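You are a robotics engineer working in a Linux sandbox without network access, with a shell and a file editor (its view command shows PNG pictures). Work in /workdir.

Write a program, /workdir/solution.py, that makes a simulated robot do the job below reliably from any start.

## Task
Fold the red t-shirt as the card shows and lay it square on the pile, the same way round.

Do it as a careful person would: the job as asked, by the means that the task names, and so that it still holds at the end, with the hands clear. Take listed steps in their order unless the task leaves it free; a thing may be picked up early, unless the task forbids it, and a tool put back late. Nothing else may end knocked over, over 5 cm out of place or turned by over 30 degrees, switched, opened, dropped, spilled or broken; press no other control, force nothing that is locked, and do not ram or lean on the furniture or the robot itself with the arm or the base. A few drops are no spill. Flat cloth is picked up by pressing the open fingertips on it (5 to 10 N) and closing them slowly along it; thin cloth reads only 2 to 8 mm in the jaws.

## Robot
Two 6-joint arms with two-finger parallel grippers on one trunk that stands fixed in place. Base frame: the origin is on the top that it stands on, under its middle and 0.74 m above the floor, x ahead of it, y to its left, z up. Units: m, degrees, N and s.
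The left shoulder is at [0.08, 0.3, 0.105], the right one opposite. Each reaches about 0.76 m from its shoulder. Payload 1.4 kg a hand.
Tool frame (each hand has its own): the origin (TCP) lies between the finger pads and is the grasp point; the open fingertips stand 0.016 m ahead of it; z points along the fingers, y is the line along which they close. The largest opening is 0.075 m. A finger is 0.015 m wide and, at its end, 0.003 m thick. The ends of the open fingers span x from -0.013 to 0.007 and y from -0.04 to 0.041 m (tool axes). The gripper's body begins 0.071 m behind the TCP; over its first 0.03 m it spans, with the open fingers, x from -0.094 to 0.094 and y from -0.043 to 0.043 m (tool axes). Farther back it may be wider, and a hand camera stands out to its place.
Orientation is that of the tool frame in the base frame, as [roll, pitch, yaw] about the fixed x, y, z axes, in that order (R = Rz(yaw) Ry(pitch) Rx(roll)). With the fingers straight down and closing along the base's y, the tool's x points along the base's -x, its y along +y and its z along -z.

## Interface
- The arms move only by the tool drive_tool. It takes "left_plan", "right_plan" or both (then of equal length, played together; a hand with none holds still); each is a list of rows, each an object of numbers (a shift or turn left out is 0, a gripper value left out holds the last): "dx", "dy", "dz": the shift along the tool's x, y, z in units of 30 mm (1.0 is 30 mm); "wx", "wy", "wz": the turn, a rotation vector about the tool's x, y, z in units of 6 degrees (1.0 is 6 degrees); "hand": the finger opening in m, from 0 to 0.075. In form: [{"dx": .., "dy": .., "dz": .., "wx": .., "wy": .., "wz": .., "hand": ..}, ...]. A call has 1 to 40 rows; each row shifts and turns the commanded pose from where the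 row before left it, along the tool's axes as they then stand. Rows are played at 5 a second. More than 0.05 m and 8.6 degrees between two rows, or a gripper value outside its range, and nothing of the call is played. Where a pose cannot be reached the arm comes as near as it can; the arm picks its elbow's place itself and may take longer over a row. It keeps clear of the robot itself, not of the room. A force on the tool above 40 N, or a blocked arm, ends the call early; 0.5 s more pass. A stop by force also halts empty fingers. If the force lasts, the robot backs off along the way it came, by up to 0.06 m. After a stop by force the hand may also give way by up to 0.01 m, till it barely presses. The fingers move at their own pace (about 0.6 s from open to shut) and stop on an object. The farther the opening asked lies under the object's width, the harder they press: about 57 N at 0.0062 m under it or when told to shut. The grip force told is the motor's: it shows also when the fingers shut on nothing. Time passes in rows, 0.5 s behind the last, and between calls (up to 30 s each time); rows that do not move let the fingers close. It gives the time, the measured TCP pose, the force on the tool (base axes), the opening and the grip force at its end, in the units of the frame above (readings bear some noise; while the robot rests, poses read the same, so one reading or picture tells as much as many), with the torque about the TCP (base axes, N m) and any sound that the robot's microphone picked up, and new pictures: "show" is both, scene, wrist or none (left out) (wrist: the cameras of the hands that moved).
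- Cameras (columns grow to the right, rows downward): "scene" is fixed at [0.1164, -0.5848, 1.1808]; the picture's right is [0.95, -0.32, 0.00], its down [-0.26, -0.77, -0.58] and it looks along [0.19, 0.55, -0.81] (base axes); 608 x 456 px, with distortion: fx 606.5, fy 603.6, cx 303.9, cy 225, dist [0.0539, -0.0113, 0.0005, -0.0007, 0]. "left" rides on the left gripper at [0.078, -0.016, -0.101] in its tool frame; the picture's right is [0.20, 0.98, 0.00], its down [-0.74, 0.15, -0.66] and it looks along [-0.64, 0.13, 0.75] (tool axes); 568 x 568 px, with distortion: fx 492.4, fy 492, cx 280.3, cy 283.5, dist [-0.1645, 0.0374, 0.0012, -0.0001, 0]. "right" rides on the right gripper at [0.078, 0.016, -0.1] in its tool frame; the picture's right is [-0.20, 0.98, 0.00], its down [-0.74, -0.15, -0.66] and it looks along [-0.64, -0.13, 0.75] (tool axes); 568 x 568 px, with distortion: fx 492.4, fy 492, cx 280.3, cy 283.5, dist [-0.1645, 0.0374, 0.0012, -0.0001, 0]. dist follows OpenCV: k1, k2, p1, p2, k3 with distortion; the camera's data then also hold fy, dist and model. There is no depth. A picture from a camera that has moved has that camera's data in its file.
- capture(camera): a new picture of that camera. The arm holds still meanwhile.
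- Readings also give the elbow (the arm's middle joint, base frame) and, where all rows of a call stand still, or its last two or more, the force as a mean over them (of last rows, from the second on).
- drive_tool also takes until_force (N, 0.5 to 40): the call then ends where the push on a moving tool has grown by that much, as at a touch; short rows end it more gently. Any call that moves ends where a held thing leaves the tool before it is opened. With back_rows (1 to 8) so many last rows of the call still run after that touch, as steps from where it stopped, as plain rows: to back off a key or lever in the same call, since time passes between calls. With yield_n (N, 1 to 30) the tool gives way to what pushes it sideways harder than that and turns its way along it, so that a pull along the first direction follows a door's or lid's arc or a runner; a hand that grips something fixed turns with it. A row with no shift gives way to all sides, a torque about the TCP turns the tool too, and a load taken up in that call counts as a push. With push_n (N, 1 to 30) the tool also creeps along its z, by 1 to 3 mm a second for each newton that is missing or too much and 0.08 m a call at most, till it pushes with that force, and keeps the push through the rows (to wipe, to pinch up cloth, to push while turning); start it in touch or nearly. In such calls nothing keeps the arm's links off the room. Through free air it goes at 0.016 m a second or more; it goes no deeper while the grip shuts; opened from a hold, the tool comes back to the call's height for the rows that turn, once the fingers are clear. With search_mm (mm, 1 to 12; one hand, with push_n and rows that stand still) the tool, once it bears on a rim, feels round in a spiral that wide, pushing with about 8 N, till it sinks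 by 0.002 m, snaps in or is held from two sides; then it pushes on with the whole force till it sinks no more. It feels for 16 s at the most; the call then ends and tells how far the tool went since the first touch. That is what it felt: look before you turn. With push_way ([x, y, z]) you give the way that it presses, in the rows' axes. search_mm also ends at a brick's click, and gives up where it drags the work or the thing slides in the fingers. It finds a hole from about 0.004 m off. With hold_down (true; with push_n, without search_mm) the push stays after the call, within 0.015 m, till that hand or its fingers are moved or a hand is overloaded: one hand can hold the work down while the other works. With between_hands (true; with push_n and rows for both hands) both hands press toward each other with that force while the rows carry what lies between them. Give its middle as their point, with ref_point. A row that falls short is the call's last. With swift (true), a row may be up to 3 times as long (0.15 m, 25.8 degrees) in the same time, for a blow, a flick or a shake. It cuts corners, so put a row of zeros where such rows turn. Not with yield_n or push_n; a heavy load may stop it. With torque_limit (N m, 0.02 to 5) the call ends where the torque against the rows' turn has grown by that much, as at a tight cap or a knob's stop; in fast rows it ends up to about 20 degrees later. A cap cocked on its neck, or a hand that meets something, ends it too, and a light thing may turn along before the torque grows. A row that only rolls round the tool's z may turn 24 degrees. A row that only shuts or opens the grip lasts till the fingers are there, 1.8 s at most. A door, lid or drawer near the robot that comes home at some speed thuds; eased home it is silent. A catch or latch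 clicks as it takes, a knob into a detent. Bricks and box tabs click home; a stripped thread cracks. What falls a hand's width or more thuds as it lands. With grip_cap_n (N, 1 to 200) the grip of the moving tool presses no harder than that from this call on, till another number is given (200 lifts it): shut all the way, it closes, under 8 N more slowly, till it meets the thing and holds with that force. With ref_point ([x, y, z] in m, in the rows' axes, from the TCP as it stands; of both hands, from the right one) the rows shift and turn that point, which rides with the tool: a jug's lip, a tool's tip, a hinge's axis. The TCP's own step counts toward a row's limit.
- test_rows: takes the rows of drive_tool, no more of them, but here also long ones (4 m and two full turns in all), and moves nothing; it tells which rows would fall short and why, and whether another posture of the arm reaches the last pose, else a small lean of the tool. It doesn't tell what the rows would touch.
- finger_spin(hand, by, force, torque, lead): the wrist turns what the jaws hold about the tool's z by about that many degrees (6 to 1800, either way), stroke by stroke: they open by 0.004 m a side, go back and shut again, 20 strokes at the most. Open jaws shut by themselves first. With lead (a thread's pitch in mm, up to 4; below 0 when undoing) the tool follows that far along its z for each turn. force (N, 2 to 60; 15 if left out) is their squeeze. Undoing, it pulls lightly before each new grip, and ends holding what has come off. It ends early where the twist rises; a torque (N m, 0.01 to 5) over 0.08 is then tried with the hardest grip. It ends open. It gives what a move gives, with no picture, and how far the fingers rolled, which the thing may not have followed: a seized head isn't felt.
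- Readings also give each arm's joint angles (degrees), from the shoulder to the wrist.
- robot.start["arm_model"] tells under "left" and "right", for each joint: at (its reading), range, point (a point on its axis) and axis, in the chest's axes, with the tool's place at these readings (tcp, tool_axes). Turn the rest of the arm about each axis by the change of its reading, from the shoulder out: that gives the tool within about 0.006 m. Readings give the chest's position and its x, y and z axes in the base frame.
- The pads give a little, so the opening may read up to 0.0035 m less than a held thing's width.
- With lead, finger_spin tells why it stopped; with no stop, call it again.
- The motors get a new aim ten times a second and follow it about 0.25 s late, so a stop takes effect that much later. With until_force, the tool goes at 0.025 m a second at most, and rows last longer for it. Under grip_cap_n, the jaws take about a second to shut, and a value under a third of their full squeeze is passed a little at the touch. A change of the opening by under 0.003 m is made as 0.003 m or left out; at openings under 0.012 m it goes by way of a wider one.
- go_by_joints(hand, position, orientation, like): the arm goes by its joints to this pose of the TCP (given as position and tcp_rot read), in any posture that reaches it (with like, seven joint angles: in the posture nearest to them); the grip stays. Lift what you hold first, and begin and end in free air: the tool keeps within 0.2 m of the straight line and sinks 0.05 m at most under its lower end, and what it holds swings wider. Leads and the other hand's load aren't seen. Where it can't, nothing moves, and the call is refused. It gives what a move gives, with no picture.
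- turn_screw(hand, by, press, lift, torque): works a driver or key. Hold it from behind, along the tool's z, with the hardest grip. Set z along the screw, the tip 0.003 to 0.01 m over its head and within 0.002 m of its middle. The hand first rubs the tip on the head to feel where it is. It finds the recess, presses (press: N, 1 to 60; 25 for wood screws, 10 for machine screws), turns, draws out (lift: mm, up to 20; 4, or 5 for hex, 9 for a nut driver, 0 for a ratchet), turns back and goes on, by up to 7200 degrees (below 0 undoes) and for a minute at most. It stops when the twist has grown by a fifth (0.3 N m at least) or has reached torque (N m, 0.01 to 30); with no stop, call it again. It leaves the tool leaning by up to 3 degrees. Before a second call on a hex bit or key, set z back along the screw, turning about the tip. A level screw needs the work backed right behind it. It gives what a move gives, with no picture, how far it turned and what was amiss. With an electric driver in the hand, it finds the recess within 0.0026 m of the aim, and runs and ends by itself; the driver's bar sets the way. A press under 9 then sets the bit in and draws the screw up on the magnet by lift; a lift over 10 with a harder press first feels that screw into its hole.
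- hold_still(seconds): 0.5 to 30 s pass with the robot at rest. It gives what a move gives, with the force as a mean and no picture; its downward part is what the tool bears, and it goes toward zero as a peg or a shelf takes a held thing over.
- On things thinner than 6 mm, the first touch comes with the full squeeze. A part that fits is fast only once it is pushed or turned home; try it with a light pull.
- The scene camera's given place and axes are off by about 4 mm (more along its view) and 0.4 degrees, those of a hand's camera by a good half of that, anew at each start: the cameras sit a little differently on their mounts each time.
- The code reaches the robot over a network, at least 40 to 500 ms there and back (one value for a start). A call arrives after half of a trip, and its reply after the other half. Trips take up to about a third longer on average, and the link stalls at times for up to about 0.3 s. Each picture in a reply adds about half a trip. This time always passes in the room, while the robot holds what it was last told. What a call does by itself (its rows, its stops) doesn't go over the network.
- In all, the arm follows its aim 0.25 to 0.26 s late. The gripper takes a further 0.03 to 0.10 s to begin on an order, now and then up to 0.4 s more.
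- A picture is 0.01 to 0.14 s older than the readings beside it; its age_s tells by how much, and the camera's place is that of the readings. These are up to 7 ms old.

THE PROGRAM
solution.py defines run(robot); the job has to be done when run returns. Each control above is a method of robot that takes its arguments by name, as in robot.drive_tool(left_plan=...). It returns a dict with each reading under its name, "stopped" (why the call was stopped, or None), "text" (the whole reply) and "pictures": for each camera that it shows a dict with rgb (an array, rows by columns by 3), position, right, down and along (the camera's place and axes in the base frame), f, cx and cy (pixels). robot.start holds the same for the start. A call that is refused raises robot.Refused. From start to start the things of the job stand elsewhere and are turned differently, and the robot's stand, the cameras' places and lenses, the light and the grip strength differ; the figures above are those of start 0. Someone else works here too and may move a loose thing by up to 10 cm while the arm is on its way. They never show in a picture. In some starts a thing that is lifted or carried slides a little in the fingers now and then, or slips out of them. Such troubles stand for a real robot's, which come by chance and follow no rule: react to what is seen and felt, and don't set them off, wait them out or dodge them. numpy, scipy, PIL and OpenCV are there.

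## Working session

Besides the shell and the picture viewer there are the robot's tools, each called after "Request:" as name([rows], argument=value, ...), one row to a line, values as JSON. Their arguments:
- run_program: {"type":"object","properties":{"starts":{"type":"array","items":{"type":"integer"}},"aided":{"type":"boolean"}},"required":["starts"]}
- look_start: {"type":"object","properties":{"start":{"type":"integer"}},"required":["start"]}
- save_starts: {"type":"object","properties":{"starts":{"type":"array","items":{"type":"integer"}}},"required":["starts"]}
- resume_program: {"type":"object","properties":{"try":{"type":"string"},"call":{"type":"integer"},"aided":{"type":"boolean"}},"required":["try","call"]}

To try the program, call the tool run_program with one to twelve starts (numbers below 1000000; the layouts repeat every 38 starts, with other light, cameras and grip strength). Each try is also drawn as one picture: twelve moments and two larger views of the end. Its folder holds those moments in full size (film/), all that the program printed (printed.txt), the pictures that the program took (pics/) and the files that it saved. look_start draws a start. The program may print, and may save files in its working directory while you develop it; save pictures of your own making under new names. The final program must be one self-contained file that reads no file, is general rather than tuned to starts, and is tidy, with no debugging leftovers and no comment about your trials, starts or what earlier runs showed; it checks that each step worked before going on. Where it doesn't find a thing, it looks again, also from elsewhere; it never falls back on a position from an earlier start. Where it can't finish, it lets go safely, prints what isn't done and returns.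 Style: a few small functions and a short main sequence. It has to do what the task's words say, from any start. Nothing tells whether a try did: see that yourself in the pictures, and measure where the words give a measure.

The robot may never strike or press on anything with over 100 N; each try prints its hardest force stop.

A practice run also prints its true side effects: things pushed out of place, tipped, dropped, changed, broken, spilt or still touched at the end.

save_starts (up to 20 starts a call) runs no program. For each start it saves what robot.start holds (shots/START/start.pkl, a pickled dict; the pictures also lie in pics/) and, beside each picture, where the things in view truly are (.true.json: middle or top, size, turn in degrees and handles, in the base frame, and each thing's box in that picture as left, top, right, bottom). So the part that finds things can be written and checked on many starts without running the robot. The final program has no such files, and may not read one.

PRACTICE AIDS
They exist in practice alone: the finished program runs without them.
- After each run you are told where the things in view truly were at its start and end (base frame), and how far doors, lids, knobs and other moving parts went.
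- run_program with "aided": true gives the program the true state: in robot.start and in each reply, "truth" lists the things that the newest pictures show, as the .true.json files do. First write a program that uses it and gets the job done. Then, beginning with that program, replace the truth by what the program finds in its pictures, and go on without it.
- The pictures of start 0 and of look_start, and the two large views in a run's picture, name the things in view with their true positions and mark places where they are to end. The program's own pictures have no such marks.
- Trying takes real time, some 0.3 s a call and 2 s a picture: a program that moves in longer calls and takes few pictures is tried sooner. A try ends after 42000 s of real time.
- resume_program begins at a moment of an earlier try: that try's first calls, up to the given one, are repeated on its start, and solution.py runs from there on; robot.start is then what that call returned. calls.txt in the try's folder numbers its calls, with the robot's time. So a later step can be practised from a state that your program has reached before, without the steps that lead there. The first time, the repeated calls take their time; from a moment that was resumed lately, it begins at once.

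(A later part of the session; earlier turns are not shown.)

```bash
cd /workdir/dev; cat parts/b_cal.py parts/c_see.py
```

```text
# ------------------------------------------------------------------------------------------------- calibration

# Spread of an arm's errors: six joint offsets, the turn and the shift of its camera, the shift of its foot.
ERROR_SPREAD = np.array([0.5, 0.15, 0.15, 3, 2, 3] + [0.25] * 3 + [0.0015] * 3 + [0.008] * 2)
TABLE_VIEWS = np.array([[22, -15, 88, 76, -45, -110], [-5, -5, 85, 72, -45, -110], [-12, -25, 95, 78, -45, -110]])
ROOM_VIEWS = np.array([[-19, 3, 85, 66, -27, -80], [0, -15, 83, 78, -59, -100], [4, -13, 101, 76, -10, -90],
                       [14, -29, 95, 74, 14, -97], [7, -27, 86, 78, 11, -87], [14, -28, 83, 79, 34, -101],
                       [-25, -27, 103, 77, 51, -99]])


def mirrored(hand, postures):
    """Postures of the left arm, for either arm."""
    return postures * np.array([SIDE[hand], 1, 1, 1, SIDE[hand], SIDE[hand]], float)


def camera_pose(view, errors):
    tip, axes = posed(view["hand"], view["q"], errors)
    return tip + axes @ (view["mount"][0] + errors[9:12]), axes @ view["mount"][1] @ turn(errors[6:9])


def largest(mask, weight=1.0):
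    """The connected part of a mask that has the most weight."""
    labels = ndimage.label(mask)[0]
    return (labels == np.bincount(labels.ravel(), (mask * weight).ravel()).argmax()) & mask


def optics(views):
    """The pixels of a hand's camera that its own dark fingers leave free, and the colour that white has in it."""
    bright = np.percentile([cv2.blur(view["rgb"], (5, 5)).max(2) for view in views], 85, axis=0)
    bright[-1] = 0
    fingers = np.maximum.accumulate(largest(bright < 0.6 * np.median(bright[:len(bright) // 2])), 0)
    pixels = np.concatenate([view["rgb"][::8, ::8].reshape(-1, 3) for view in views])
    white = np.median(pixels[pixels[:, 1] >= np.percentile(pixels[:, 1], 78)], 0)
    return {"unhidden": cv2.dilate(fingers.astype(np.uint8), np.ones((13, 13))) == 0, "white": white}


def features(view):
    """Rays (in camera axes) and descriptors of a picture's marked spots."""
    grey = cv2.createCLAHE(3, (6, 6)).apply(cv2.GaussianBlur(view["rgb"][..., 0], (0, 0), 0.8))
    spots, marks = cv2.SIFT_create(1500, contrastThreshold=0.012).detectAndCompute(
        grey, 255 * view["unhidden"].astype(np.uint8))
    if len(spots) < 2:
        return np.ones((2, 3)), np.zeros((2, 128), np.float32)
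    lens = np.array([[view["f"], 0, view["cx"]], [0, view["fy"], view["cy"]], [0, 0, 1]])
    rays = cv2.undistortPointsIter(np.array([[spot.pt] for spot in spots]), lens, np.array(view["dist"]),
                                   None, None, (3, 20, 1e-9))[:, 0]
    return np.c_[rays, np.ones(len(rays))], np.sqrt(marks / marks.sum(1, keepdims=True))


def matches(views):
    """For each pair of views, their numbers and the rays of the spots that both show."""
    found, pairs = [features(view) for view in views], []
    for i, (rays, marks) in enumerate(found):
        for j, (other_rays, other_marks) in enumerate(found[:i]):
            likeness = marks @ other_marks.T
            best, second = likeness.argmax(1), np.partition(likeness, -2, 1)[:, -2]
            mutual = likeness.argmax(0)[best] == np.arange(len(best))
            good = mutual & (1 - likeness.max(1) < 0.6 * (1 - second))
            good &= norm(rays - other_rays[best]) > 0.01
            pairs.append((i, j, rays[good], other_rays[best[good]]))
    return pairs


def consistent(pairs):
    """A sample of the matches that agree on one camera motion per pair of views."""
    kept = []
    for i, j, a, b in pairs:
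        if len(a) < 12:
            continue
        agree = cv2.findEssentialMat(a[:, :2], b[:, :2], np.eye(3), cv2.RANSAC, 0.999, 0.002)[1]
        if agree is not None and agree.sum() > max(11, len(a) / 2):
            kept += [(i, j, a[k], b[k]) for k in np.random.default_rng(0).permutation(np.flatnonzero(agree))[:50]]
    if len(kept) < 200:
        raise Failed("the cameras show too little to calibrate the arms")
    return [np.array(column) for column in zip(*kept)]


def fit_errors(views, pairs):
    """The arms' errors that make the rays of matched spots meet."""
    i, j, a, b = consistent(pairs)

    def errors(scaled):
        return dict(zip(HANDS, scaled.reshape(2, -1) * ERROR_SPREAD))

    def misses(scaled):
        eyes, axes = map(np.array, zip(*[camera_pose(view, errors(scaled)[view["hand"]]) for view in views]))
        line, u, w = unit(eyes[j] - eyes[i]), dot(axes[i], a[:, None]), dot(axes[j], b[:, None])
        m, n = np.cross(line, u), np.cross(line, w)
        return dot(m, w) / np.sqrt(dot(m, m) + dot(n, n) + 1e-4) * views[0]["f"]

    scaled, eye = np.zeros(2 * len(ERROR_SPREAD)), np.eye(2 * len(ERROR_SPREAD))
    for round_ in range(10):
        miss = misses(scaled)
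        weight = 0.4 / np.sqrt(1 + (miss / max(0.5, 8 / 2 ** round_)) ** 2)
        slopes = np.array([(misses(scaled + 1e-3 * e) - miss) * weight / 1e-3 for e in eye])
        scaled -= np.linalg.solve(slopes @ slopes.T + eye, slopes @ (miss * weight) + scaled)
    return errors(scaled)


def orbit(hand, centre):
    """Postures that show a thing on the table from several sides."""
    side, postures = SIDE[hand], []
    for swing, z, back, tilt in ((-70, .2, .07, 0), (-35, .15, .08, -10), (0, .2, .1, 0), (35, .15, .08, -10),
                                 (70, .2, .07, 0), (30, .2, .15, 20), (-30, .23, .15, 20)):
        tip = centre - back * toward(bearing(centre - BASE[hand]) + side * swing)
        tip = vec(np.clip(tip[0], 0.19, 0.5), side * np.clip(side * tip[1], -0.15, 0.22), z)
        out = bearing(tip - BASE[hand])
        postures.append(reach(hand, tip, tool(out + np.clip(wrap(bearing(centre - tip) - out), -80, 80), tilt)))
    return postures


def calibrate(arms):
    """Looks round the room and at the shirt, learns the arms' errors, and returns the views and their matches."""
    views = []
    for hand in HANDS:
        views += arms.tour(hand, mirrored(hand, np.r_[TABLE_VIEWS, ROOM_VIEWS]))
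        arms.optics[hand] = optics([view for view in views if view["hand"] == hand])
    centre = Shape([arms.placed(view) for view in views], is_red, 0.03, doubt=0.5).centre
    for hand in HANDS:
        views += arms.tour(hand, orbit(hand, centre))
        arms.optics[hand] = optics([view for view in views if view["hand"] == hand])
    views = [arms.placed(view) for view in views]
    pairs = matches(views)
    arms.errors = fit_errors(views, pairs)
    return [arms.placed(view) for view in views], pairs


# ------------------------------------------------------------------------------------------------------ vision

CELL, CORNER = 0.002, 0.85
CELLS = np.stack(np.meshgrid(CORNER - CELL * np.arange(475), CORNER - CELL * np.arange(850), [0.0], indexing="ij"),
                 -1)[:, :, 0].astype(np.float32)


def at(chart, points):
    """A table chart's values in the cells under the points."""
    row, column = [np.clip(((CORNER - points[..., k]) / CELL + 0.5).astype(int), 0, chart.shape[k] - 1) for k in (0, 1)]
    return chart[row, column]


def depth_in(mask):
    """Distance of each cell from the mask's border, negative outside."""
    inside, outside = [cv2.distanceTransform(m.astype(np.uint8), cv2.DIST_L2, 5) for m in (mask, ~mask)]
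    return (np.maximum(inside - 0.5, 0) - np.maximum(outside - 0.5, 0)) * CELL


def stout(mask, radius):
    """A mask without its thin parts."""
    return depth_in(depth_in(mask) > radius) > -radius


def from_above(view, image, z, cells=CELLS):
    """An image of a view, charted onto the level plane at height z."""
    ray = (cells.astype(np.float32) + (z * UP - view["eye"]).astype(np.float32)) @ view["axes"].astype(np.float32)
    x, y = [ray[..., k] / np.maximum(ray[..., 2], 1e-3) for k in (0, 1)]
    k1, k2, p1, p2, _ = map(float, view["dist"])
    r = np.minimum(x * x + y * y, 1.2)
    bulge = 1 + k1 * r + k2 * r * r
    column = view["cx"] + view["f"] * (x * bulge + 2 * p1 * x * y + p2 * (r + 2 * x * x))
    row = view["cy"] + view["fy"] * (y * bulge + p1 * (r + 2 * y * y) + 2 * p2 * x * y)
    column, row = np.clip([column, row], -2, 2000).astype(np.float32)
    return cv2.remap(image.astype(np.float32), column, row, cv2.INTER_LINEAR)


def tints(view, blur=0.8):
    """Logarithms of red over green, blue over green, and green."""
    shares = (cv2.GaussianBlur(view["rgb"], (0, 0), blur) + np.float32(4)) / np.float32(view["white"] + 4)
    red, green, blue = np.moveaxis(np.log(shares), -1, 0)
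    return red - green, blue - green, green


def is_red(view):
    return tints(view)[0] > 0.39


def is_blue(view):
    red, blue, _ = tints(view)
    return (blue - red > 0.35) & (blue > 0.06)


def votes(views, test, z):
    """For each cell, how many views pass the test there and how many fail it."""
    tally = 0
    for view in views:
        passed = test(view)
        tally = tally + from_above(view, np.dstack([passed, ~passed]) & view["unhidden"][..., None], z)
    return tally[..., 0], tally[..., 1]


def relief(views, cells, levels):
    """For each cell, the level at which the views agree best on the cloth's weave, and how well they do."""
    weaves, scores = [], []
    for view in views:
        red = np.log(view["rgb"][..., 0].astype(np.float32) + 8)
        weave = cv2.GaussianBlur(red, (0, 0), 0.9) - cv2.GaussianBlur(red, (0, 0), 4)
        weave /= np.sqrt(cv2.GaussianBlur(weave ** 2, (0, 0), 5) + 1e-5)
        weaves.append(np.dstack([weave, np.ones_like(weave)]) * view["unhidden"][..., None])
    for z in levels:
        charts = np.array([from_above(view, weave, z, cells) for view, weave in zip(views, weaves)])
        pairs = cv2.GaussianBlur(charts.sum(0) ** 2 - (charts ** 2).sum(0), (0, 0), 6)
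        scores.append(pairs[..., 0] / (pairs[..., 1] + 0.6))
    return levels[np.argmax(scores, 0)], np.max(scores, 0)


class Shape:
    """The outline, at height z, of the largest thing that has the tested colour in the views."""

    def __init__(self, views, test, z, doubt=0.0):
        yes, no = votes(views, test, z)
        coloured = ndimage.binary_opening((yes > 0.5) & (no < 0.5 + doubt * yes))
        self.views, self.test, self.z, self.unseen = views, test, z, yes + no < 0.5
        self.mask = ndimage.binary_fill_holes(largest(coloured, yes))
        if self.mask.sum() * CELL ** 2 < 0.005:
            raise Failed("a shirt was not found")
        self.holes = self.mask & (yes < 0.5) & (no > 0.5)
        self.depth, self.centre = depth_in(self.mask), CELLS[self.mask].mean(0, dtype=float)
        cells = max(cv2.findContours(self.mask.astype(np.uint8), cv2.RETR_EXTERNAL, cv2.CHAIN_APPROX_NONE)[0], key=len)
        self.rim = ndimage.gaussian_filter1d(CELLS[cells[:, 0, 1], cells[:, 0, 0]].astype(float), 1.5, 0, mode="wrap")

    def inside(self, points):
        cells = [(CORNER - points[..., k]) / CELL for k in (0, 1)]
        return ndimage.map_coordinates(self.depth, cells, order=1, mode="nearest")

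    def strayed(self, views):
        """The share of the colour that newer views show near the shape, but well outside it."""
        yes = votes(views, self.test, self.z)[0]
        return yes[(-0.13 < self.depth) & (self.depth < -0.03)].sum() / (yes[self.depth > -0.13].sum() + 500)

    def edge(self, point, inward):
        """Where a line through the point, going inward, enters the shape."""
        line = point + np.arange(-0.04, 0.07, 0.001)[:, None] * inward
        within = self.inside(line) > 0
        if within[0] or not within.any():
            raise Missed("the shirt's edge is not where it should be")
        return line[within.argmax()]

    def extreme(self, pose, direction, x=(-1, 1), y=(-1, 1)):
        """The rim's farthest point in a direction, within the given ranges, all in the frame of a pose."""
        p = local(pose, self.rim)
        p = p[(x[0] < p[:, 0]) & (p[:, 0] < x[1]) & (y[0] < p[:, 1]) & (p[:, 1] < y[1])]
        if not len(p):
            raise Failed("the shirt is not where it should be")
        return p[dot(p, vec(*direction)).argmax()]

    def tips(self, radius=0.03):
        """The rim's corners, the directions in which they point, and their angles."""
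        cells = CELLS[self.mask]
        round_ = [cells[near] for near in cKDTree(cells).query_ball_point(self.rim, radius)]
        share = np.array([len(near) for near in round_]) * CELL ** 2 / (np.pi * radius ** 2)
        share = ndimage.gaussian_filter1d(share, 2, mode="wrap")
        corners = np.flatnonzero((share == ndimage.minimum_filter1d(share, 31, mode="wrap")) & (share < 0.42))
        return self.rim[corners], unit(self.rim[corners] - [round_[k].mean(0) for k in corners]), 360 * share[corners]

    def border(self, pose, side, xs):
        """How far the rim lies from a pose's x axis, on one side of it, at each of xs."""
        return np.array([side * self.extreme(pose, (0, side), x=(x - 0.008, x + 0.008))[1] for x in xs])

    def misfit(self, poses, points, normals, scale=0.007):
        """From 0 where the outline lies on the rim to 1 where it is far outside, and more where it is within."""
        depths = self.inside(put(poses, points + np.array([-0.006, 0.006, 0.018])[:, None, None] * normals))
        misses = (depths[..., :2, :] - [[0.006], [-0.006]]) ** 2
        return (misses / (misses + scale ** 2)).mean((-1, -2)) + 2 * (depths[..., 2, :] > 0).mean(-1)

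    def fit(self, outline, near=None, within=(0.1, 0.1, 30)):
        """The pose at which a piece of outline best lies on the rim, and its misfit."""
        points, normals = along(outline)
        if near is None:
            rim, outward = along(self.rim, 0.01)
            k = np.linspace(0, len(points) - 1, 9).astype(int)[1:-1]
            angles = (bearing(outward)[:, None] - bearing(normals[k])).ravel()
            places = np.repeat(rim, len(k), 0) - dot(turn(UP, angles), np.tile(points[k], (len(rim), 1))[:, None])
            poses = np.c_[places[:, :2], angles]
        else:
            offsets = grid(*[np.linspace(-1, 1, 11)] * 3) * within
            poses = np.c_[put(near, offsets[:, :2])[:, :2], near[2] + offsets[:, 2]]
        middle = points.mean(0)
        poses[:, :2], points = put(poses, middle)[:, :2], points - middle
        poses = poses[np.argsort(self.misfit(poses, points, normals, 0.012))[:12]]
        for size in np.repeat([0.003, 0.0015, 0.0007], 3):
            tried = poses[:, None] + size * grid(*[[0, -1, 1]] * 3) * [1, 1, 400]
            miss = self.misfit(tried, points, normals)
            poses = tried[np.arange(len(poses)), miss.argmin(1)]
        return shifted(poses[miss.min(1).argmin()], *-middle[:2]), miss.min()


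def along(corners, step=0.012):
    """Evenly spaced points and outward normals along a line of corners that runs anticlockwise."""
    corners = put((0, 0, 0), corners)
    way = np.r_[0, np.cumsum(norm(np.diff(corners, axis=0)))]
    marks = np.arange(step / 2, way[-1], step)
    behind, points, ahead = [np.stack([np.interp(marks + d, way, c) for c in corners.T], -1)
                             for d in (-step / 2, 0, step / 2)]
    return points, np.cross(unit(ahead - behind), UP)


def beyond(pose, size, points):
    """How far points lie outside a rectangle; negative within it."""
    return (np.abs(local(pose, points)[..., :2]) - np.divide(size, 2)).max(-1)


def box(length, width):
    return np.array([(1, -1), (1, 1), (-1, 1), (-1, -1), (1, -1)]) * (length / 2, width / 2)
```

```bash
cd /workdir/dev; cat parts/d_room.py parts/e_plan.py
```

```text
# -------------------------------------------------------------------------------------------------------- room

PILE_SIZE, PILE_TOP, LOW_THING, CARD_HEIGHT = (0.22, 0.18), 0.042, 0.09, 0.27
PILE_OUTLINE = [(-0.104, 0.081), (-0.104, -0.081), (0.09, -0.087), (0.104, -0.05), (0.095, -0.025), (0.092, 0),
                (0.095, 0.025), (0.104, 0.05), (0.09, 0.087), (-0.104, 0.081)]
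FEET = (norm(CELLS) < 0.05) | ((CELLS[..., 0] < 0.1) & (np.abs(np.abs(CELLS[..., 1]) - 0.3) < 0.1))


def cloud(views, pairs):
    """The places in space of the matched spots."""
    points = []
    for i, j, a, b in pairs:
        a, b, base = unit(a @ views[i]["axes"].T), unit(b @ views[j]["axes"].T), views[j]["eye"] - views[i]["eye"]
        normal = np.cross(a, b)
        sine = norm(normal) + 1e-9
        far_a, far_b = [dot(np.cross(base, ray), normal) / sine ** 2 for ray in (b, a)]
        good = (np.abs(normal @ base) < 0.004 * far_a * sine) & (sine > 0.08) & (far_a > 0.1) & (far_b > 0.1)
        points.append(views[i]["eye"] + a[good] * far_a[good, None])
    points = np.concatenate(points)
    return points[cKDTree(points).query_ball_point(points, 0.025, return_length=True) > 7]


def table_test(views, shirt):
    """A test for the colour that the table has round the shirt, in each hand's camera."""
    ring, colour = (-0.07 < shirt.depth) & (shirt.depth < -0.03), {}
    for hand in HANDS:
        charts = [from_above(view, np.dstack([*tints(view, 2), view["unhidden"] & ~is_red(view)]), 0)[ring]
                  for view in views if view["hand"] == hand]
        colour[hand] = np.median(np.concatenate([chart[chart[:, 3] > 0.99, :3] for chart in charts]), 0)

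    def is_table(view):
        red, blue, green = [tint - usual for tint, usual in zip(tints(view, 2), colour[view["hand"]])]
        return (np.abs(red) < 0.15) & (np.abs(blue) < 0.25) & (green > -1.0)

    return is_table


def card_heights(points):
    """A chart of the standing card, a tent whose front is the steep plane that most points lie on."""
    points = points[points[:, 2] < CARD_HEIGHT]
    if len(points) < 50:
        return np.zeros(CELLS.shape[:2])
    a, b, c = points[np.random.default_rng(0).integers(len(points), size=(3, 300))]
    normals = unit(np.cross(b - a, c - a))
    on = (np.abs(normals @ points.T - dot(normals, a)[:, None]) < 0.008) & (np.abs(np.abs(normals[:, 2:]) - 0.35) < 0.2)
    front = points[on[on.sum(1).argmax()]]
    if len(front) < 50:
        return np.zeros(CELLS.shape[:2])
    normal = np.linalg.svd(front - front.mean(0), full_matrices=False)[2][-1]
    normal *= np.sign(normal[2])
    run = normal[2] / norm(normal[:2])
    foot = np.r_[(front.mean(0) + unit(level(normal)) * run * front[:, 2].mean())[:2], bearing(-normal)]
    left, right = np.percentile(local(foot, front)[:, 1], [0.5, 99.5]) + [-0.035, 0.035]
    x, y, _ = np.moveaxis(local(foot, CELLS), -1, 0)
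    heights = np.clip(CARD_HEIGHT - (np.abs(x - CARD_HEIGHT * run) - 0.01) / run, 0, CARD_HEIGHT)
    return heights * ((left < y) & (y < right))


class Room:
    """Charts of the distance to anything but free table (clear), to the card, and to all that stands there.

    pile is the pile's pose as last known; home is where it belongs, once it has been slid away from there.
    doubted is where a shirt lay when it last seemed to have been moved.
    """

    def __init__(self, views, pairs, home):
        shirt, blue = Shape(views, is_red, 0.01, doubt=0.2), Shape(views, is_blue, 0.02, doubt=1)
        yes, no = votes(views, table_test(views, shirt), 0)
        points = cloud(views, pairs)
        card = card_heights(points[(points[:, 2] > 0.01) & (at(shirt.depth, points) < -0.03)])
        free = ((yes > no + 0.5) | (np.maximum(shirt.depth, blue.depth) > -0.03)) & (card == 0) & ~FEET
        self.free = largest(stout(free, 0.02), shirt.mask + 1e-6)
        hull = cv2.convexHull(cv2.findNonZero(self.free.astype(np.uint8)))
        table = cv2.fillPoly(np.zeros(FEET.shape, np.uint8), [hull], 1) > 0
        things = table & ~self.free & (no > 1) & (depth_in(FEET) < -0.03) & (depth_in(card > 0) < -0.02)
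        self.fixed = np.maximum(card, LOW_THING * stout(things & (blue.depth < -0.06), 0.015))
        self.from_card = -depth_in(card > 0) if card.any() else np.ones(FEET.shape)
        self.pile, self.home, self.doubted = np.r_[blue.centre[:2], 0], home, vec(0)
        self.keep_off(self.pile)

    def keep_off(self, *poses):
        """Charts folded shirts at these poses."""
        under = np.zeros(self.free.shape, bool)
        for pose in poses:
            under |= beyond(pose, PILE_SIZE, CELLS) < 0.015
        height = np.maximum(self.fixed, PILE_TOP * under)[::5, ::5, None]
        self.space = ndimage.distance_transform_edt(height <= 5 * CELL * np.arange(45), 5 * CELL)
        self.clear, self.from_things = depth_in(self.free & ~under), -depth_in(FEET | under | (self.fixed > 0))

    def crowding(self, points, margin):
        """Cost of points that have less than margin of free table round them, summed over the last axis."""
        return ((np.clip(margin - at(self.clear, points), 0, 0.12) / 0.025) ** 2).sum(-1)

    def distance(self, points):
        """How far points in space are from what stands on the table."""
        cells = np.rint((points * [-1, -1, 1] + [CORNER, CORNER, 0]) / (5 * CELL)).astype(int)
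        return self.space[tuple(np.moveaxis(np.clip(cells, 0, np.array(self.space.shape) - 1), -1, 0))]

    def brushing(self, tips):
        """Cost of fingertips coming near a thing, or of the cloth that hangs from them passing near the card."""
        cost = excess(0.085 - at(self.from_card, tips), 0.03) + excess(0.06 - self.distance(tips), 0.015)
        return np.minimum(cost, 60)

    def open_spot(self):
        """The roomiest place on the table that lies well within reach."""
        spots = grid(np.arange(0.2, 0.42, 0.01), np.arange(-0.2, 0.2, 0.01), [0])
        return spots[at(self.clear, spots).argmax()]

    def clearance(self, centres):
        """How far the balls of a hand, without its fingers, and of its arm stay from the table and what is on it."""
        centres = centres[..., 4:24, :]
        return (np.minimum(self.distance(centres), centres[..., 2]) - RADII[4:24]).min(-1)


# ---------------------------------------------------------------------------------------------------- planning

HOVER = 0.09
DETOURS = grid([0.2, 0.5, 0.8], [0, -25, 25], [0, -20], [0, -20, 20], [0, -30], [0], [0])
LEANS = grid(np.arange(-40, 100, 8), np.arange(-36, 37, 12))


@dataclass
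class Path:
    """Tips and axes of the hands: above the cloth, on it, along their way, and twice on leaving it."""
    hands: tuple
    tips: np.ndarray
    axes: np.ndarray
    spins: list
    cost: np.ndarray

    def step(self, k, shift=0.0, width=None, **options):
        tips = narrowed(self.tips[k], width) if width else self.tips[k]
        return Step(dict(zip(self.hands, zip(tips + shift, self.axes[k]))), **options)

    def steps(self, first, last, speed, spin=60, press=0):
        return [self.step(k, speed=speed, spin=spin, press=press) for k in range(len(self.tips))[first:last]]


def narrowed(pairs, width):
    middle = pairs.mean(-2, keepdims=True)
    return middle + unit(pairs - middle) * width / 2


def heading(pairs):
    """For each of a row of pairs of points, the direction from the second to the first."""
    return np.unwrap(bearing(pairs[:, 0] - pairs[:, 1]), period=360)[:, None]


def nearer_hand(point):
    return "left" if point[1] > 0 else "right"


def stretch(hand, points):
    """Rough cost of a hand being too far out, too near its foot or behind the trunk."""
    foot, flat, z = BASE[hand][:2], points[..., :2], np.minimum(points[..., 2], 0.2)
    return (excess(norm(flat - foot) - 0.45 - z / 2, 0.075) + excess(0.2 + z / 4 - norm(flat - foot), 0.03)
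            + excess(0.16 - off_line(np.zeros(2), foot, flat), 0.03))


def strain(pairs):
    """Rough cost of the worst of a row of (left, right) places of the hands."""
    left, right, a, b = level(pairs[..., 0, :]), level(pairs[..., 1, :]), level(BASE["left"]), level(BASE["right"])

    def parts(p, q, r, s):
        return np.cross(q - p, r - p)[..., 2] * np.cross(q - p, s - p)[..., 2] < 0

    apart = np.minimum(off_line(left, b, right), off_line(right, a, left))
    return (stretch("left", pairs[..., 0, :]) + stretch("right", pairs[..., 1, :])
            + excess(np.minimum(0.22, norm(left - right)) - apart, 0.035)
            + 50 * (parts(a, left, b, right) & parts(b, right, a, left))).max(-1)


def least_strain(pairs):
    return np.minimum(strain(pairs), strain(pairs[..., ::-1, :]))


def left_first(pairs):
    """The slice that gives each hand the points of a row of pairs that suit it."""
    return slice(None, None, 1 if strain(pairs) < strain(pairs[:, ::-1]) else -1)


def risk(room, centres):
    """Cost of an arm's balls being near the robot or the room."""
    return excess(0.035 - own_gap(centres), 0.009) + np.minimum(excess(0.04 - room.clearance(centres), 0.014), 80)


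def rated(room, hand, tips, axes):
    """Joint angles, balls and cost of poses."""
    q, margin = joints_for(hand, tips, axes)
    centres = balls(hand, q)
    return q, centres, excess(12 - margin, 5) + risk(room, centres)


def postures(room, hand, tips, yaw, wish, spins):
    """Axes, balls, cost and roll for each spin of the fingers, each point of a path and each lean of the hand."""
    out = np.unwrap(bearing(tips - BASE[hand]), period=360)
    wanted = np.unwrap(yaw, period=360) - out
    wanted = wrap(wanted[1] + spins[:, None]) + wanted - wanted[1]
    roll = np.clip(wanted, -105, 105)
    leans = toward(out - 90)[:, None] * LEANS[:, :1] + toward(out)[:, None] * LEANS[:, 1:]
    axes, touching = turn(leans) @ tool(out + roll)[:, :, None], tips[:, 2] == tips[1, 2]
    axes[:, touching] = tool((yaw[touching] + spins[:, None])[..., None], np.linspace(-44, 44, len(LEANS)))
    q, centres, cost = rated(room, hand, tips[:, None], axes)
    care = np.where(tips[:, 2] < 0.1, 4, 0.5) + 8 * touching
    cost += (1 - dot(axes[..., 2], wish[:, None])) * care[:, None]
    cost += ((wanted - roll) ** 2 * care / 4000 + (wrap(2 * spins[:, None]) / 60) ** 2 / len(tips))[..., None]
    return axes, centres, cost, q[..., 5]


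def smoothest(axes, cost, roll):
    """Indices of the spin and of the leans that make the cheapest smooth path."""
    fingers, total, back = axes[..., 2], cost[:, 0], []
    for k in range(1, cost.shape[1]):
        bend = np.abs(1 - fingers[:, k] @ np.swapaxes(fingers[:, k - 1], 1, 2))
        flips = np.abs(roll[:, k, :, None] - roll[:, k - 1, None]) > 120
        ways = total[:, None] + (120 if k == 1 else 20) * bend ** 1.5 + 100 * flips
        back.append(ways.argmin(-1))
        total = ways.min(-1) + cost[:, k]
    spin, *leans = np.unravel_index(total.argmin(), total.shape)
    for best in back[::-1]:
        leans.insert(0, best[spin, leans[0]])
    return spin, np.arange(len(leans)), leans


def clash(a, b):
    return excess(0.035 - gap(a, b), 0.011)


def plan(room, hands, tips, yaw, lean=0.45, slack=15, spins=None):
    """Finds the hands' orientations along tips (point, hand), which begin on the cloth and end where it is let go.

    The fingers close across yaw, give or take slack. At the end they point back by lean toward where they came
    from; with a lean below zero they point ahead all the way.
    """
    back = lean * unit(level(tips[-1] - tips[-2]))
    out = tips[-1] + 0.03 * unit(UP + back) + 0.006 * unit(back)
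    yaw = np.pad(yaw + 0 * tips[..., 0], ((1, 2), (0, 0)), "edge")
    above = narrowed(tips[0], max(norm(tips[0, 0] - tips[0, -1]), 0.19)) + HOVER * UP
    tips = np.r_[[above], tips, [out, out + 0.07 * UP]]
    inward = level(tips[:, ::-1] - tips)
    wish = unit(inward) * np.clip((0.24 - norm(inward)) * 3.5, 0, 0.45)[..., None] - UP
    wish[-4 if lean > 0 else 0:-1] -= back
    spins = spins or [grid(np.arange(-slack, slack + 1, 15), [0, 180]).sum(1)] * len(hands)
    axes, centres, cost, roll = zip(*[postures(room, hand, tips[:, i], yaw[:, i], unit(wish[:, i]), spins[i])
                                      for i, hand in enumerate(hands)])
    if len(hands) == 1:
        cost = [cost[0] + clash(centres[0], balls(HANDS[1 - HANDS.index(*hands)], PARKED))]
    picks, meeting = list(map(smoothest, axes, cost, roll)), 0
    for i in (0, 1, 0) * (len(hands) - 1):
        other = centres[1 - i][picks[1 - i]]
        if clash(centres[i][picks[i]], other).sum() > 0.1:
            picks[i] = smoothest(axes[i], cost[i] + clash(centres[i], other[:, None]), roll[i])
        both = np.array([centres[i][picks[i]], other])
        meeting = np.maximum(clash(*both), np.r_[clash(*(both[:, :-1] + both[:, 1:]) / 2), 0])
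    total = meeting + room.brushing(tips).sum(1) + sum(c[pick] for c, pick in zip(cost, picks))
    return Path(hands, tips, np.stack([a[pick] for a, pick in zip(axes, picks)], 1),
                [s[[pick[0]]] for s, pick in zip(spins, picks)], total)


def best_of(paths):
    return min(paths, key=lambda path: path.cost.sum())


def detours(room, starts, goals):
    """For both hands, joint angles to pass on the way to their goals, so as to keep off the room and each other."""
    vias, centres, cost, share = [], [], [], np.linspace(0, 1, 6)[1:, None]
    for hand in HANDS:
        start, goal = starts[hand], goals.get(hand, starts[hand])
        options = DETOURS if hand in goals else DETOURS[:1]
        via = np.clip(start + (goal - start) * options[:, :1] + options[:, 1:], LOW + 1, HIGH - 1)[:, None]
        centres.append(balls(hand, np.concatenate([start + (via - start) * share, via + (goal - via) * share], 1)))
        cost.append((risk(room, centres[-1]) + excess(0.12 - centres[-1][..., :2, 2].min(-1), 0.02)).sum(1)
                    + norm(options[:, 1:]) / 10 + np.abs(options[:, 0] - 0.5))
        vias.append(via[:, 0])
    left, right = [np.argsort(c)[:20] for c in cost]
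    total = cost[0][left, None] + cost[1][right] + clash(centres[0][left, None], centres[1][right]).sum(-1)
    i, j = np.unravel_index(total.argmin(), total.shape)
    return {hand: via for hand, via in zip(HANDS, (vias[0][left[i]], vias[1][right[j]])) if hand in goals}


def view_postures(room, hand, target, count):
    """Joint angles from which a hand's camera looks down on the target from different sides."""
    slant, side, spin, far = grid(np.arange(0, 57, 8), np.arange(0, 360, 30), np.arange(0, 360, 15), [0.35, 0.4]).T
    mount, ray = vec(0.081, -0.016 * SIDE[hand], -0.117), unit(vec(-0.45, 0.1 * SIDE[hand], 0.88))
    axes = turn(toward(side), slant) @ tool(spin) @ turn(unit(np.cross(ray, UP)), np.degrees(np.arccos(ray[2])))
    eyes = target - far[:, None] * (axes @ ray)
    tips = eyes - axes @ mount
    q, _, cost = rated(room, hand, tips, axes)
    cost += slant / 10 + 15 * (0.4 - far) + excess(0.16 - tips[:, 2], 0.02)
    chosen = []
    for _ in range(count):
        chosen.append(cost.argmin())
        cost += 4 * np.exp(-(norm(eyes - eyes[chosen[-1]]) / 0.12) ** 2)
    return q[chosen]
```

```bash
cd /workdir/dev; cat parts/f_shirt.py
```

```text
# ------------------------------------------------------------------------------------------- the shirt's shapes

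# Length, half the body's width, half the folded width, and how much cloth a pinch at an edge takes.
LENGTH, BODY, STRIP, BITE = 0.44, 0.155, 0.088, 0.022
# The width of the flap that a side fold makes at the hem, and how far above the hem that fold is pinched.
FLAP, HEM_GRIP = 0.068, 0.05
NECK = [(-0.05, -0.14), (-0.012, -0.058), (0, -0.05), (-0.008, 0), (0, 0.05), (-0.012, 0.058), (-0.05, 0.14)]
HALF_FOLDED = [(-0.19, -0.14), (-0.197, -0.18), (-0.115, -0.225), *NECK[:-1], (-0.03, STRIP),
               (-LENGTH, STRIP), (-LENGTH, -0.135), (-0.19, -0.14)]


def sided(outline, side):
    """An outline of a shirt whose left side (1) is folded in, for either side."""
    return (np.array(outline) * [1, side])[::side]


def end_of(depth, half_width):
    """The outline of a square end at the origin, with its two sides."""
    return [(depth, half_width), (0, half_width), (0, -half_width), (depth, -half_width)]


def shows_print(shirt):
    return shirt.holes.sum() * CELL ** 2 > 0.001


def hem_frame(shirt, depth):
    """The pose of the hem, if it shows with so much of both sides. No end that is near the print is the hem."""
    hem, miss = shirt.fit(end_of(depth, BODY))
    near_print = shows_print(shirt) and np.median(local(hem, CELLS[shirt.holes])[:, 0]) < 0.14
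    return hem if miss < 0.28 and not near_print else None


def hem_corners(shirt, trail):
    """The ends of the hem, if it shows as a square end, or as a straight edge from the corner that trailed."""
    hem = hem_frame(shirt, 0.11)
    if hem is not None:
        return put(hem, [(0, BODY), (0, -BODY)])
    points, _, angles = shirt.tips()
    for first in np.argsort(-dot(points, trail))[:int(trail.any())]:
        for other in points[np.maximum(angles, angles[first]) < 120]:
            edge = np.linspace(points[first], other, 12)
            if 0.2 < norm(edge[0] - other) < 0.28 and np.abs(shirt.inside(edge)).max() < 0.014:
                return edge[[0, -1]]
    return None


def flat_frame(shirt):
    """The pose of a shirt that lies spread out and where its hem ends, or None if it doesn't."""
    hem = hem_frame(shirt, 0.17)
    length = 0 if hem is None else shirt.extreme(hem, (1, 0), y=(-0.08, 0.08))[0]
    return (shifted(hem, length), -length) if 0.31 < length < 0.47 else None


def half_frame(shirt, side):
    """A half-folded shirt's pose, going by its folded edge, and how far its collar lies toward the open side."""
    pose, miss = shirt.fit(sided(HALF_FOLDED, side))
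    if miss > 0.6:
        raise Failed("the first side is not folded in straight")
    pose = shirt.fit(sided([(-0.04, STRIP), (-LENGTH, STRIP), (-LENGTH, 0)], side), pose, (0.02, 0.02, 5))[0]
    top = shirt.extreme(pose, (1, 0), y=(-0.08, 0.08))[0]
    collar = shirt.fit(sided(NECK[:-1], side), shifted(pose, top), (0.012, 0.035, 12))[0]
    return pose, -0.7 * side * local(pose, collar)[1]


def is_even(shirt, pose, side):
    """Whether a half-folded shirt has its full length, and a straight open side at about its due distance."""
    xs = np.linspace(0.03 - LENGTH, -0.25, 7)
    border = shirt.border(pose, -side, xs)
    line = np.polyval(np.polyfit(xs, border, 1), xs)
    return (shirt.extreme(pose, (1, 0), y=(-0.08, 0.08))[0] > -0.028 and np.abs(border - line).max() < 0.009
            and BODY - 0.042 < line.min() and line.max() < BODY + 0.025)


def packet_frame(shirt, angle):
    """Pose and size of a folded shirt whose collar points roughly along angle."""
    pose, size = np.r_[shirt.centre[:2], angle], PILE_SIZE
    for within in (30, 6):
        pose, miss = shirt.fit(box(*size), pose, (0.015, 0.015, within))
        low, high = np.percentile(local(pose, CELLS[shirt.mask])[:, :2], [2, 98], axis=0)
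        pose, size = shifted(pose, *(low + high) / 2), (high - low) / 0.96
    if miss > 0.8 or np.abs(size - PILE_SIZE).max() > 0.03 or beyond(pose, size, shirt.rim).max() > 0.025:
        raise Failed("the folded shirt is not square or not of the pile's size")
    return pose, size


def collar_marks(pile, pose):
    """How strongly dark seams show where the collar of a folded shirt at this pose would be."""
    patch, total = put(pose, grid(np.arange(0.04, 0.08, CELL), np.arange(-0.045, 0.045, CELL))), 0
    for view in pile.views:
        seams = np.abs(tints(view, 2)[2] - tints(view, 7)[2]) * view["unhidden"]
        total = total + at(from_above(view, np.dstack([seams, view["unhidden"]]), PILE_TOP), patch).sum(0)
    return total[0] / (total[1] + 1)


def pile_frame(pile):
    pose = pile.fit(PILE_OUTLINE)[0]
    pose = max(pose, shifted(pose, 0, 0, 180), key=lambda way: collar_marks(pile, way))
    pose, miss = pile.fit(PILE_OUTLINE, pose, (0.015, 0.015, 8))
    if miss > 0.5:
        raise Failed("the pile was not made out")
    return pose


# ------------------------------------------------------------------------------------------- where to work on it

PLACES = grid(np.arange(0.1, 0.56, 0.015), np.arange(-0.39, 0.4, 0.015), np.arange(-180, 180, 7.5))

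# The hands' way up from a packet's fold, and down onto the pile.
FLIP_GRIP = 0.068
FLIP_LIFT = np.array([[(x, y, z) for y in (FLIP_GRIP, -FLIP_GRIP)]
                      for x, z in ((-0.1, 0.006), (-0.068, 0.1), (-0.038, 0.25))])
FLIP_LAY = np.array([[(x, y, z + PILE_TOP) for y in (-FLIP_GRIP, FLIP_GRIP)] for x, z in (
    (0.145, 0.225), (0.118, 0.19), (0.08, 0.155), (0.02, 0.095), (-0.042, 0.035), (-0.085, 0.016))])

# How much a push may turn the pile in a metre, and how long it may be.
PUSH_BENDS, PUSH_LENGTHS = np.arange(-180, 181, 30)[:, None], np.arange(0, 0.19, 0.012)


def arc(start, end):
    """The way of points that are folded over from start to end."""
    t = np.linspace(0, np.pi, 7)[:, None, None]
    rise = 0.42 * norm(end - start)[:, None] * np.sin(t)
    return start + (end - start) * (t / (2 * np.pi) + (1 - np.cos(t)) / 4) + rise * UP


def laying(length, far):
    """Distance from its end point, and height, along the way of a hand that lays down a hanging cloth.

    The hand starts at far; if that is less than the cloth's length, the rest is laid as a pleat.
    """
    near = 0.18 + (length - far) / 2
    slope = [(far - share * length, (0.98 - 0.96 * share) * length) for share in (0.55, 0.72)]
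    if far < length:
        slope = [(near, length - 0.9 * (far - near)), (near - 0.02, 0.06)]
    between = ((far + slope[0][0]) / 2, (length + slope[0][1]) / 2 - 0.005)
    return np.array([(far, length + 0.06), (far, length - 0.015), between, *slope, (0.04, 0.03), (0, 0.007)])


def laying_back(end, length, far, width):
    """The (left, right) places of hands that lay a cloth down along -x."""
    return np.array([[(end + x, y, z) for y in (width / 2, -width / 2)] for x, z in laying(length, far)])


def laying_sideways(side):
    """The (left, right) places of hands that lay a shirt down by the line of its first fold."""
    way = laying(STRIP + 0.24, STRIP + 0.29)
    way[0, 1] -= 0.03
    ends = (-0.017 - BITE, HEM_GRIP - LENGTH)[::side]
    return np.array([[(x, side * (STRIP - y), z) for x in ends] for y, z in way])


def on_trunk(x, half_width):
    """For all places, the cost of a rectangle of cloth being near the trunk."""
    trunk = -dot(turn(UP, -PLACES[:, 2]), level(PLACES)[:, None])
    return excess(0.08 - norm(trunk - np.clip(trunk, (x[0], -half_width, 0), (x[1], half_width, 0))), 0.015)


def lay_cost(room, lay):
    """For all places, the rough cost of the hands' way while they lay the shirt down."""
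    way = np.r_[lay[1:], (lay[-4:-1] + lay[-3:]) / 2]
    return strain(put(PLACES, lay[[0, -3, -1]])) + room.brushing(put(PLACES, way)).sum((1, 2))


def cheapest(rough, exact, places=PLACES, tries=7):
    """The least cost of all places, and that place. The exact cost is added for those of least rough cost."""
    guess, found = rough.copy(), []
    for _ in range(tries):
        k = guess.argmin()
        extra = 0.5 * exact(places[k]).cost.sum()
        found.append((rough[k] + extra, k))
        apart = norm(wrap(places - places[k]) / np.resize([0.04, 0.04, 12], places.shape[1]))
        guess = np.maximum(guess, rough + extra * np.exp(-apart ** 2))
    return min(found)[0], places[min(found)[1]]


def plan_fold(room, tips, yaw, lean, spins=()):
    """The path of a fold. Where the hands come close, each pair of the given spins is tried to keep them apart."""
    pairs = [list(pair[:, None] + [0, 180]) for pair in grid(spins, spins)]
    return best_of(plan(room, HANDS, tips[:, left_first(tips)], yaw, lean, spins=pair) for pair in pairs or [None])


def plan_hang(room, grips, yaw, lay, slack=15, spins=None):
    """A path that lifts the shirt by its grips, spreads the hands above the start of lay, and goes along that."""
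    halfway = level(0.65 * grips + 0.35 * lay[0]) + lay[0, 0, 2] / 2 * UP
    loose = min(norm(grips[0] - grips[1]), norm(lay[0, 0] - lay[0, 1]))
    tips = np.r_[[grips], narrowed(np.array([halfway, lay[0]]), loose), lay]
    return plan(room, HANDS, tips, yaw + heading(tips) - heading(tips)[0], slack=slack, spins=spins)


def strip_place(room, side):
    """Where to lay the shirt with this side folded in, so that the other folds can be made there."""
    lay, outline = laying_sideways(side), along(sided(HALF_FOLDED, side), 0.11)[0]
    edge = np.array([(0.015 - LENGTH, -side * (BODY - 0.012), 0), (-0.125, -side * 0.225, 0)])
    hem = np.array([(0.012 - LENGTH, y, 0) for y in (0.063, -0.063)])
    second = arc(edge, edge * [1, -1, 1] - vec(0, 2 * side * STRIP))
    last = arc(hem, hem * [0, 1, 1] + (-0.03, 0, 0.018))
    rough = (2 * room.crowding(put(PLACES, outline), 0.02) + 6 * room.crowding(put(PLACES, edge), 0.04)
             + on_trunk((-LENGTH, 0), STRIP) + lay_cost(room, lay)
             + least_strain(put(PLACES, second[[0, -1]])) + 0.7 * least_strain(put(PLACES, last[::3])))
    return cheapest(rough, lambda place: plan_fold(room, put(place, last), place[2] + 90, 0.45), tries=14)


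def fold_line(hem, side, border=BODY, middle=-0.008):
    """The (left, right) ends of the fold that takes in a shirt's right side (side 1) or its left."""
    return np.array([(-0.03, -side * (middle + STRIP)), (hem, -side * (border - FLAP))])[::side]


def first_cost(room, ends):
    return 2 * strain(ends[..., None, :, :]) + room.crowding(ends, 0.06) + room.brushing(ends).sum(-1)


def flat_lay(room, grips, yaw):
    """The hands' way to lay the shirt flat by its hem, with a pleat where the table is short."""
    found = []
    for length in (0.41, 0.365, 0.32):
        lay = laying_back(BITE - length, LENGTH - BITE, length - BITE, 0.26)
        onward = [cost + first_cost(room, put(PLACES, fold_line(-length, side)))
                  for side, (cost, _) in room.strips.items()]
        rough = (lay_cost(room, lay) + on_trunk((-length, 0), BODY) + np.min(onward, 0)
                 + 0.5 * room.crowding(put(PLACES, [*NECK[::2], (-length, BODY), (-length, -BODY)]), 0.035)
                 + 0.1 * room.crowding(put(PLACES, [(-0.15, 0.22), (-0.15, -0.22)]), 0))
        cost, place = cheapest(rough, lambda place: plan_hang(room, grips, yaw, put(place, lay)))
        found.append((cost + excess(LENGTH - length, 0.05), put(place, lay)))
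    return min(found, key=lambda option: option[0])[1]


def open_lay(room, grips, yaw):
    """The hands' way to lay the shirt down by its cuffs, so that they can reach its hem afterwards."""
    lay, hem = laying_back(-0.28, 0.36, 0.37, 0.455), put(PLACES, [(0, BODY), (0, -BODY)])
    lay[-2:, :, 2] += 0.02
    body = put(PLACES, grid([0.07, -0.056, -0.14, -0.224], [-0.15, -0.05, 0.05, 0.15]))
    rough = (lay_cost(room, lay) + on_trunk((-0.28, 0), 0.22) + 0.5 * room.brushing(hem).sum(1)
             + room.crowding(hem, 0.07) + 2 * least_strain(hem[:, None]) + 3 * room.crowding(put(PLACES, lay[-1]), 0.05)
             + room.crowding(body, 0) + 8 * (room.distance(body) == 0).sum(1))
    return put(cheapest(rough, lambda place: plan_hang(room, grips, yaw, put(place, lay), 45))[1], lay)


def packet_crowding(room, poses, margin=0.02):
    """Cost of a folded shirt at each of the poses lacking room, or catching on something."""
    rim = np.linspace(box(*PILE_SIZE)[:-1], box(*PILE_SIZE)[1:], 7, endpoint=False)
    catching = excess(0.025 - at(room.from_things, put(poses, rim)).min((-1, -2)), 0.009)
    return room.crowding(put(poses, grid([-0.5, 0, 0.5], [-0.5, 0, 0.5]) * PILE_SIZE), margin) + catching


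def out_of_the_way(room):
    """The nearest place for the pile that leaves room to spread the shirt out."""
    places = room.pile + grid(np.arange(-20, 21), np.arange(-20, 21), [0]) * 0.02
    shift = norm(places - room.pile)
    cost = (packet_crowding(room, places, 0.04) + 20 * shift + 2 * (shift > 0)
            + excess(0.5 - norm(level(places) - vec(0.25)), 0.035)
            + np.min([stretch(hand, level(places)) for hand in HANDS], 0))
    return places[cost.argmin()]


def between_packets(a, b):
    """The least width of the lane between folded shirts at two poses."""
    lines = np.stack([a[:, 2], a[:, 2] + 90, b[:, 2], b[:, 2] + 90])
    halves = sum(np.abs(toward(lines - pose[:, 2])[..., :2]) @ PILE_SIZE / 2 for pose in (a, b))
    return (np.abs(dot(toward(lines), level(a - b))) - halves).max(0)


def turning_over(lift, lay):
    """The (left, right) way of hands that lift a packet, swing it round in front of the trunk and lay it down."""
    order = left_first(np.r_[lift, lay])
    ends = np.array([lift[-1], lay[0]])[:, order]
    angles, share = wrap(bearing(ends[:, 0] - ends[:, 1]) - 90) + 90, np.array([[1 / 3], [2 / 3]])
    middles = (1 - share) * ends[0].mean(0) + share * ends[1].mean(0)
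    spans = FLIP_GRIP * toward(angles[0] + share * (angles[1] - angles[0])) * [[1], [-1]]
    return np.r_[lift[:, order], middles[:, None] + spans, lay[:, order]]


def plan_flip(room, lift, lay):
    tips = turning_over(lift, lay)
    return plan(room, HANDS, tips, heading(tips), lean=1.0)


def off_arc(starts, goal):
    """Rough cost of pushing the pile from the starts to the goal, which is best done along one slight arc."""
    far, swing = norm(level(goal - starts)), wrap(goal - starts)[:, 2]
    slant = np.abs(wrap(4 * (bearing(goal - starts) - goal[2] + swing / 2))) / 4
    wrists = level(starts) + 0.2 * unit(level(starts - goal))
    return (30 * far + (swing / (3 + 80 * far)) ** 4 + excess(far * np.sin(np.radians(slant)), 0.02)
            + excess(np.min([norm(level(wrists - BASE[hand])) for hand in HANDS], 0) - 0.43, 0.025))


def flip_places(room, packet):
    """Where the packet and the pile are to lie, so that both hands can turn the one over onto the other."""
    room.keep_off()
    spots = np.r_[[packet], PLACES[::5]]
    docks = room.pile - grid(np.arange(-0.26, 0.45, 0.02), np.arange(-0.44, 0.45, 0.02), np.arange(-40, 41, 10))
    spot_cost = packet_crowding(room, spots) + 3 * (spots != packet).any(1) + np.abs(wrap(spots - packet)[:, 2]) / 45
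    home = room.pile if room.home is None else room.home
    dock_cost = packet_crowding(room, docks, 0.05) + off_arc(docks, home) + 2 * (docks != room.pile).any(1)
    options, rough = [], []
    for order in (1, -1):
        lifting = spot_cost + strain(put(spots, FLIP_LIFT[:, ::order]))
        landing = dock_cost + strain(put(docks, FLIP_LAY[:, ::order]))
        i, j = grid(np.argsort(lifting)[:1000], np.argsort(landing)[:100]).astype(int).T
        options.append(np.c_[spots[i], docks[j]])
        rough.append(lifting[i] + landing[j] + excess(0.04 - between_packets(spots[i], docks[j]), 0.012)
                     + excess(0.04 - between_packets(spots[i], (docks[j] + room.pile) / 2), 0.012))
    best = cheapest(np.concatenate(rough), lambda o: plan_flip(room, put(o[:3], FLIP_LIFT), put(o[3:], FLIP_LAY)),
                    np.concatenate(options), 12)[1]
    room.keep_off(room.pile)
    return best[:3], best[3:]


def slide_way(room, start, goal):
    """Poses by which a packet gets to the goal without brushing anything."""
    change = np.r_[(goal - start)[:2], wrap(goal[2] - start[2])]
    vias = grid(np.arange(-0.16, 0.17, 0.02), np.arange(-0.16, 0.17, 0.02), [0, 0.5, 1])
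    vias = np.c_[vias[:, :2] + change[:2] / 2, vias[:, 2] * change[2]][:, None]
    share = np.linspace(0, 1, 9)[1:, None]
    ways = start + np.concatenate([0 * vias, vias * share, vias + (change - vias) * share], 1)
    effort = ((np.diff(ways, axis=1) * [60, 60, 0.06]) ** 2).sum((1, 2))
    return ways[(packet_crowding(room, ways).sum(1) + effort).argmin(), ::2]


def plan_either(room, tips, yaw, lean, slack):
    """The path of whichever hand goes along tips better."""
    return best_of(plan(room, (hand,), tips[:, None], yaw[:, None], lean, slack) for hand in HANDS)


@dataclass
class Slide:
    """The fingertips' path, the pose to which it takes a folded shirt, their opening and their downward force."""
    path: Path
    end: np.ndarray
    opening: float
    force: float


def plan_slide(room, start, goal):
    """The open fingertips take the packet along by its middle."""
    way = slide_way(room, start, goal)
    return Slide(plan_either(room, level(way), way[:, 2] + 90, 0, 90), goal, 0.075, 5)


def plan_tow(room, start, goal):
    """The shut fingertips draw the pile from near its middle, lest it tip; where the way is narrow, they push it."""
    way = slide_way(room, start, goal)
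    crowding = packet_crowding(room, way)
    if crowding.max() > crowding[[0, -1]].max() + 8:
        return plan_push(room, start, goal)
    tips = level(way) + 0.035 * toward(bearing(goal - start) + way[:, 2] - way[-1, 2]) + PILE_TOP * UP
    return Slide(plan_either(room, tips, way[:, 2], 0, 90), way[-1], 0, 6)


def pushes(room, starts):
    """The pile's pose, the fingertips' place and yaw, and the cost, for each start, face, bend and length of push."""
    face, depth = np.array([[0, 90, 180, 270], np.tile(PILE_SIZE, 2) / 2 + 0.013])[..., None, None]
    swing = PUSH_BENDS * PUSH_LENGTHS
    yaw = starts[:, 2, None, None, None] + face + swing
    poses = put(starts, PUSH_LENGTHS[:, None] * toward(face + swing / 2)) + (yaw - face)[..., None] * UP
    tips = (level(poses) + 0.01 * UP - (depth + 0.03 * (PUSH_LENGTHS == 0))[..., None] * toward(yaw)
            + 0.00006 * PUSH_BENDS[..., None] * toward(yaw - 90))
    axes = tool(yaw[:, :, :1, :, None, None] + [[0], [180]], np.outer([1, -1], [0, 20, 40]))
    hands = np.min([rated(room, hand, tips[:, :, :1, :, None, None], axes)[2] + [3, 1, 0] for hand in HANDS], -1)
    cost = 2 * np.maximum.accumulate(hands, -2).min((0, -1)) + (PUSH_BENDS / 130) ** 4 + (PUSH_LENGTHS / 0.09) ** 4 + 3
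    return poses, tips, yaw, cost + 2 * np.maximum.accumulate(packet_crowding(room, poses) + room.brushing(tips), -1)


def plan_push(room, start, goal):
    """The first of the pushes on the pile's lowest shirt that best take it to the goal, or None if none would help."""
    def amiss(poses):
        return excess(norm(level(goal - poses)), 0.012) + excess(np.abs(wrap(goal - poses)[..., 2]), 9)

    poses, tips, yaw, cost = pushes(room, start[None])
    ends, costs, firsts, best = poses.reshape(-1, 3), cost.ravel(), np.arange(cost.size), (amiss(start), 0)
    for _ in range(4):
        k = (costs + amiss(ends)).argmin()
        best = min(best, (costs[k] + amiss(ends[k]), firsts[k]))
        order = np.argsort(costs + 100 * norm(level(goal - ends)) + (wrap(goal - ends)[:, 2] / 8) ** 2)
        kept = order[np.sort(np.unique(ends[order] // [0.025, 0.025, 10], axis=0, return_index=True)[1])[:30]]
        ends, _, _, further = pushes(room, ends[kept])
        ends, costs, firsts = ends.reshape(-1, 3), (costs[kept] + further.T).T.ravel(), firsts[kept].repeat(cost.size)
    *push, length = np.unravel_index(best[1], cost.shape)
    way = (*push, np.unique(np.linspace(0, length, 6).round().astype(int)))
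    return Slide(plan_either(room, tips[way], yaw[way], -0.5, 0), poses[way][-1], 0.075, 0) if length else None
```

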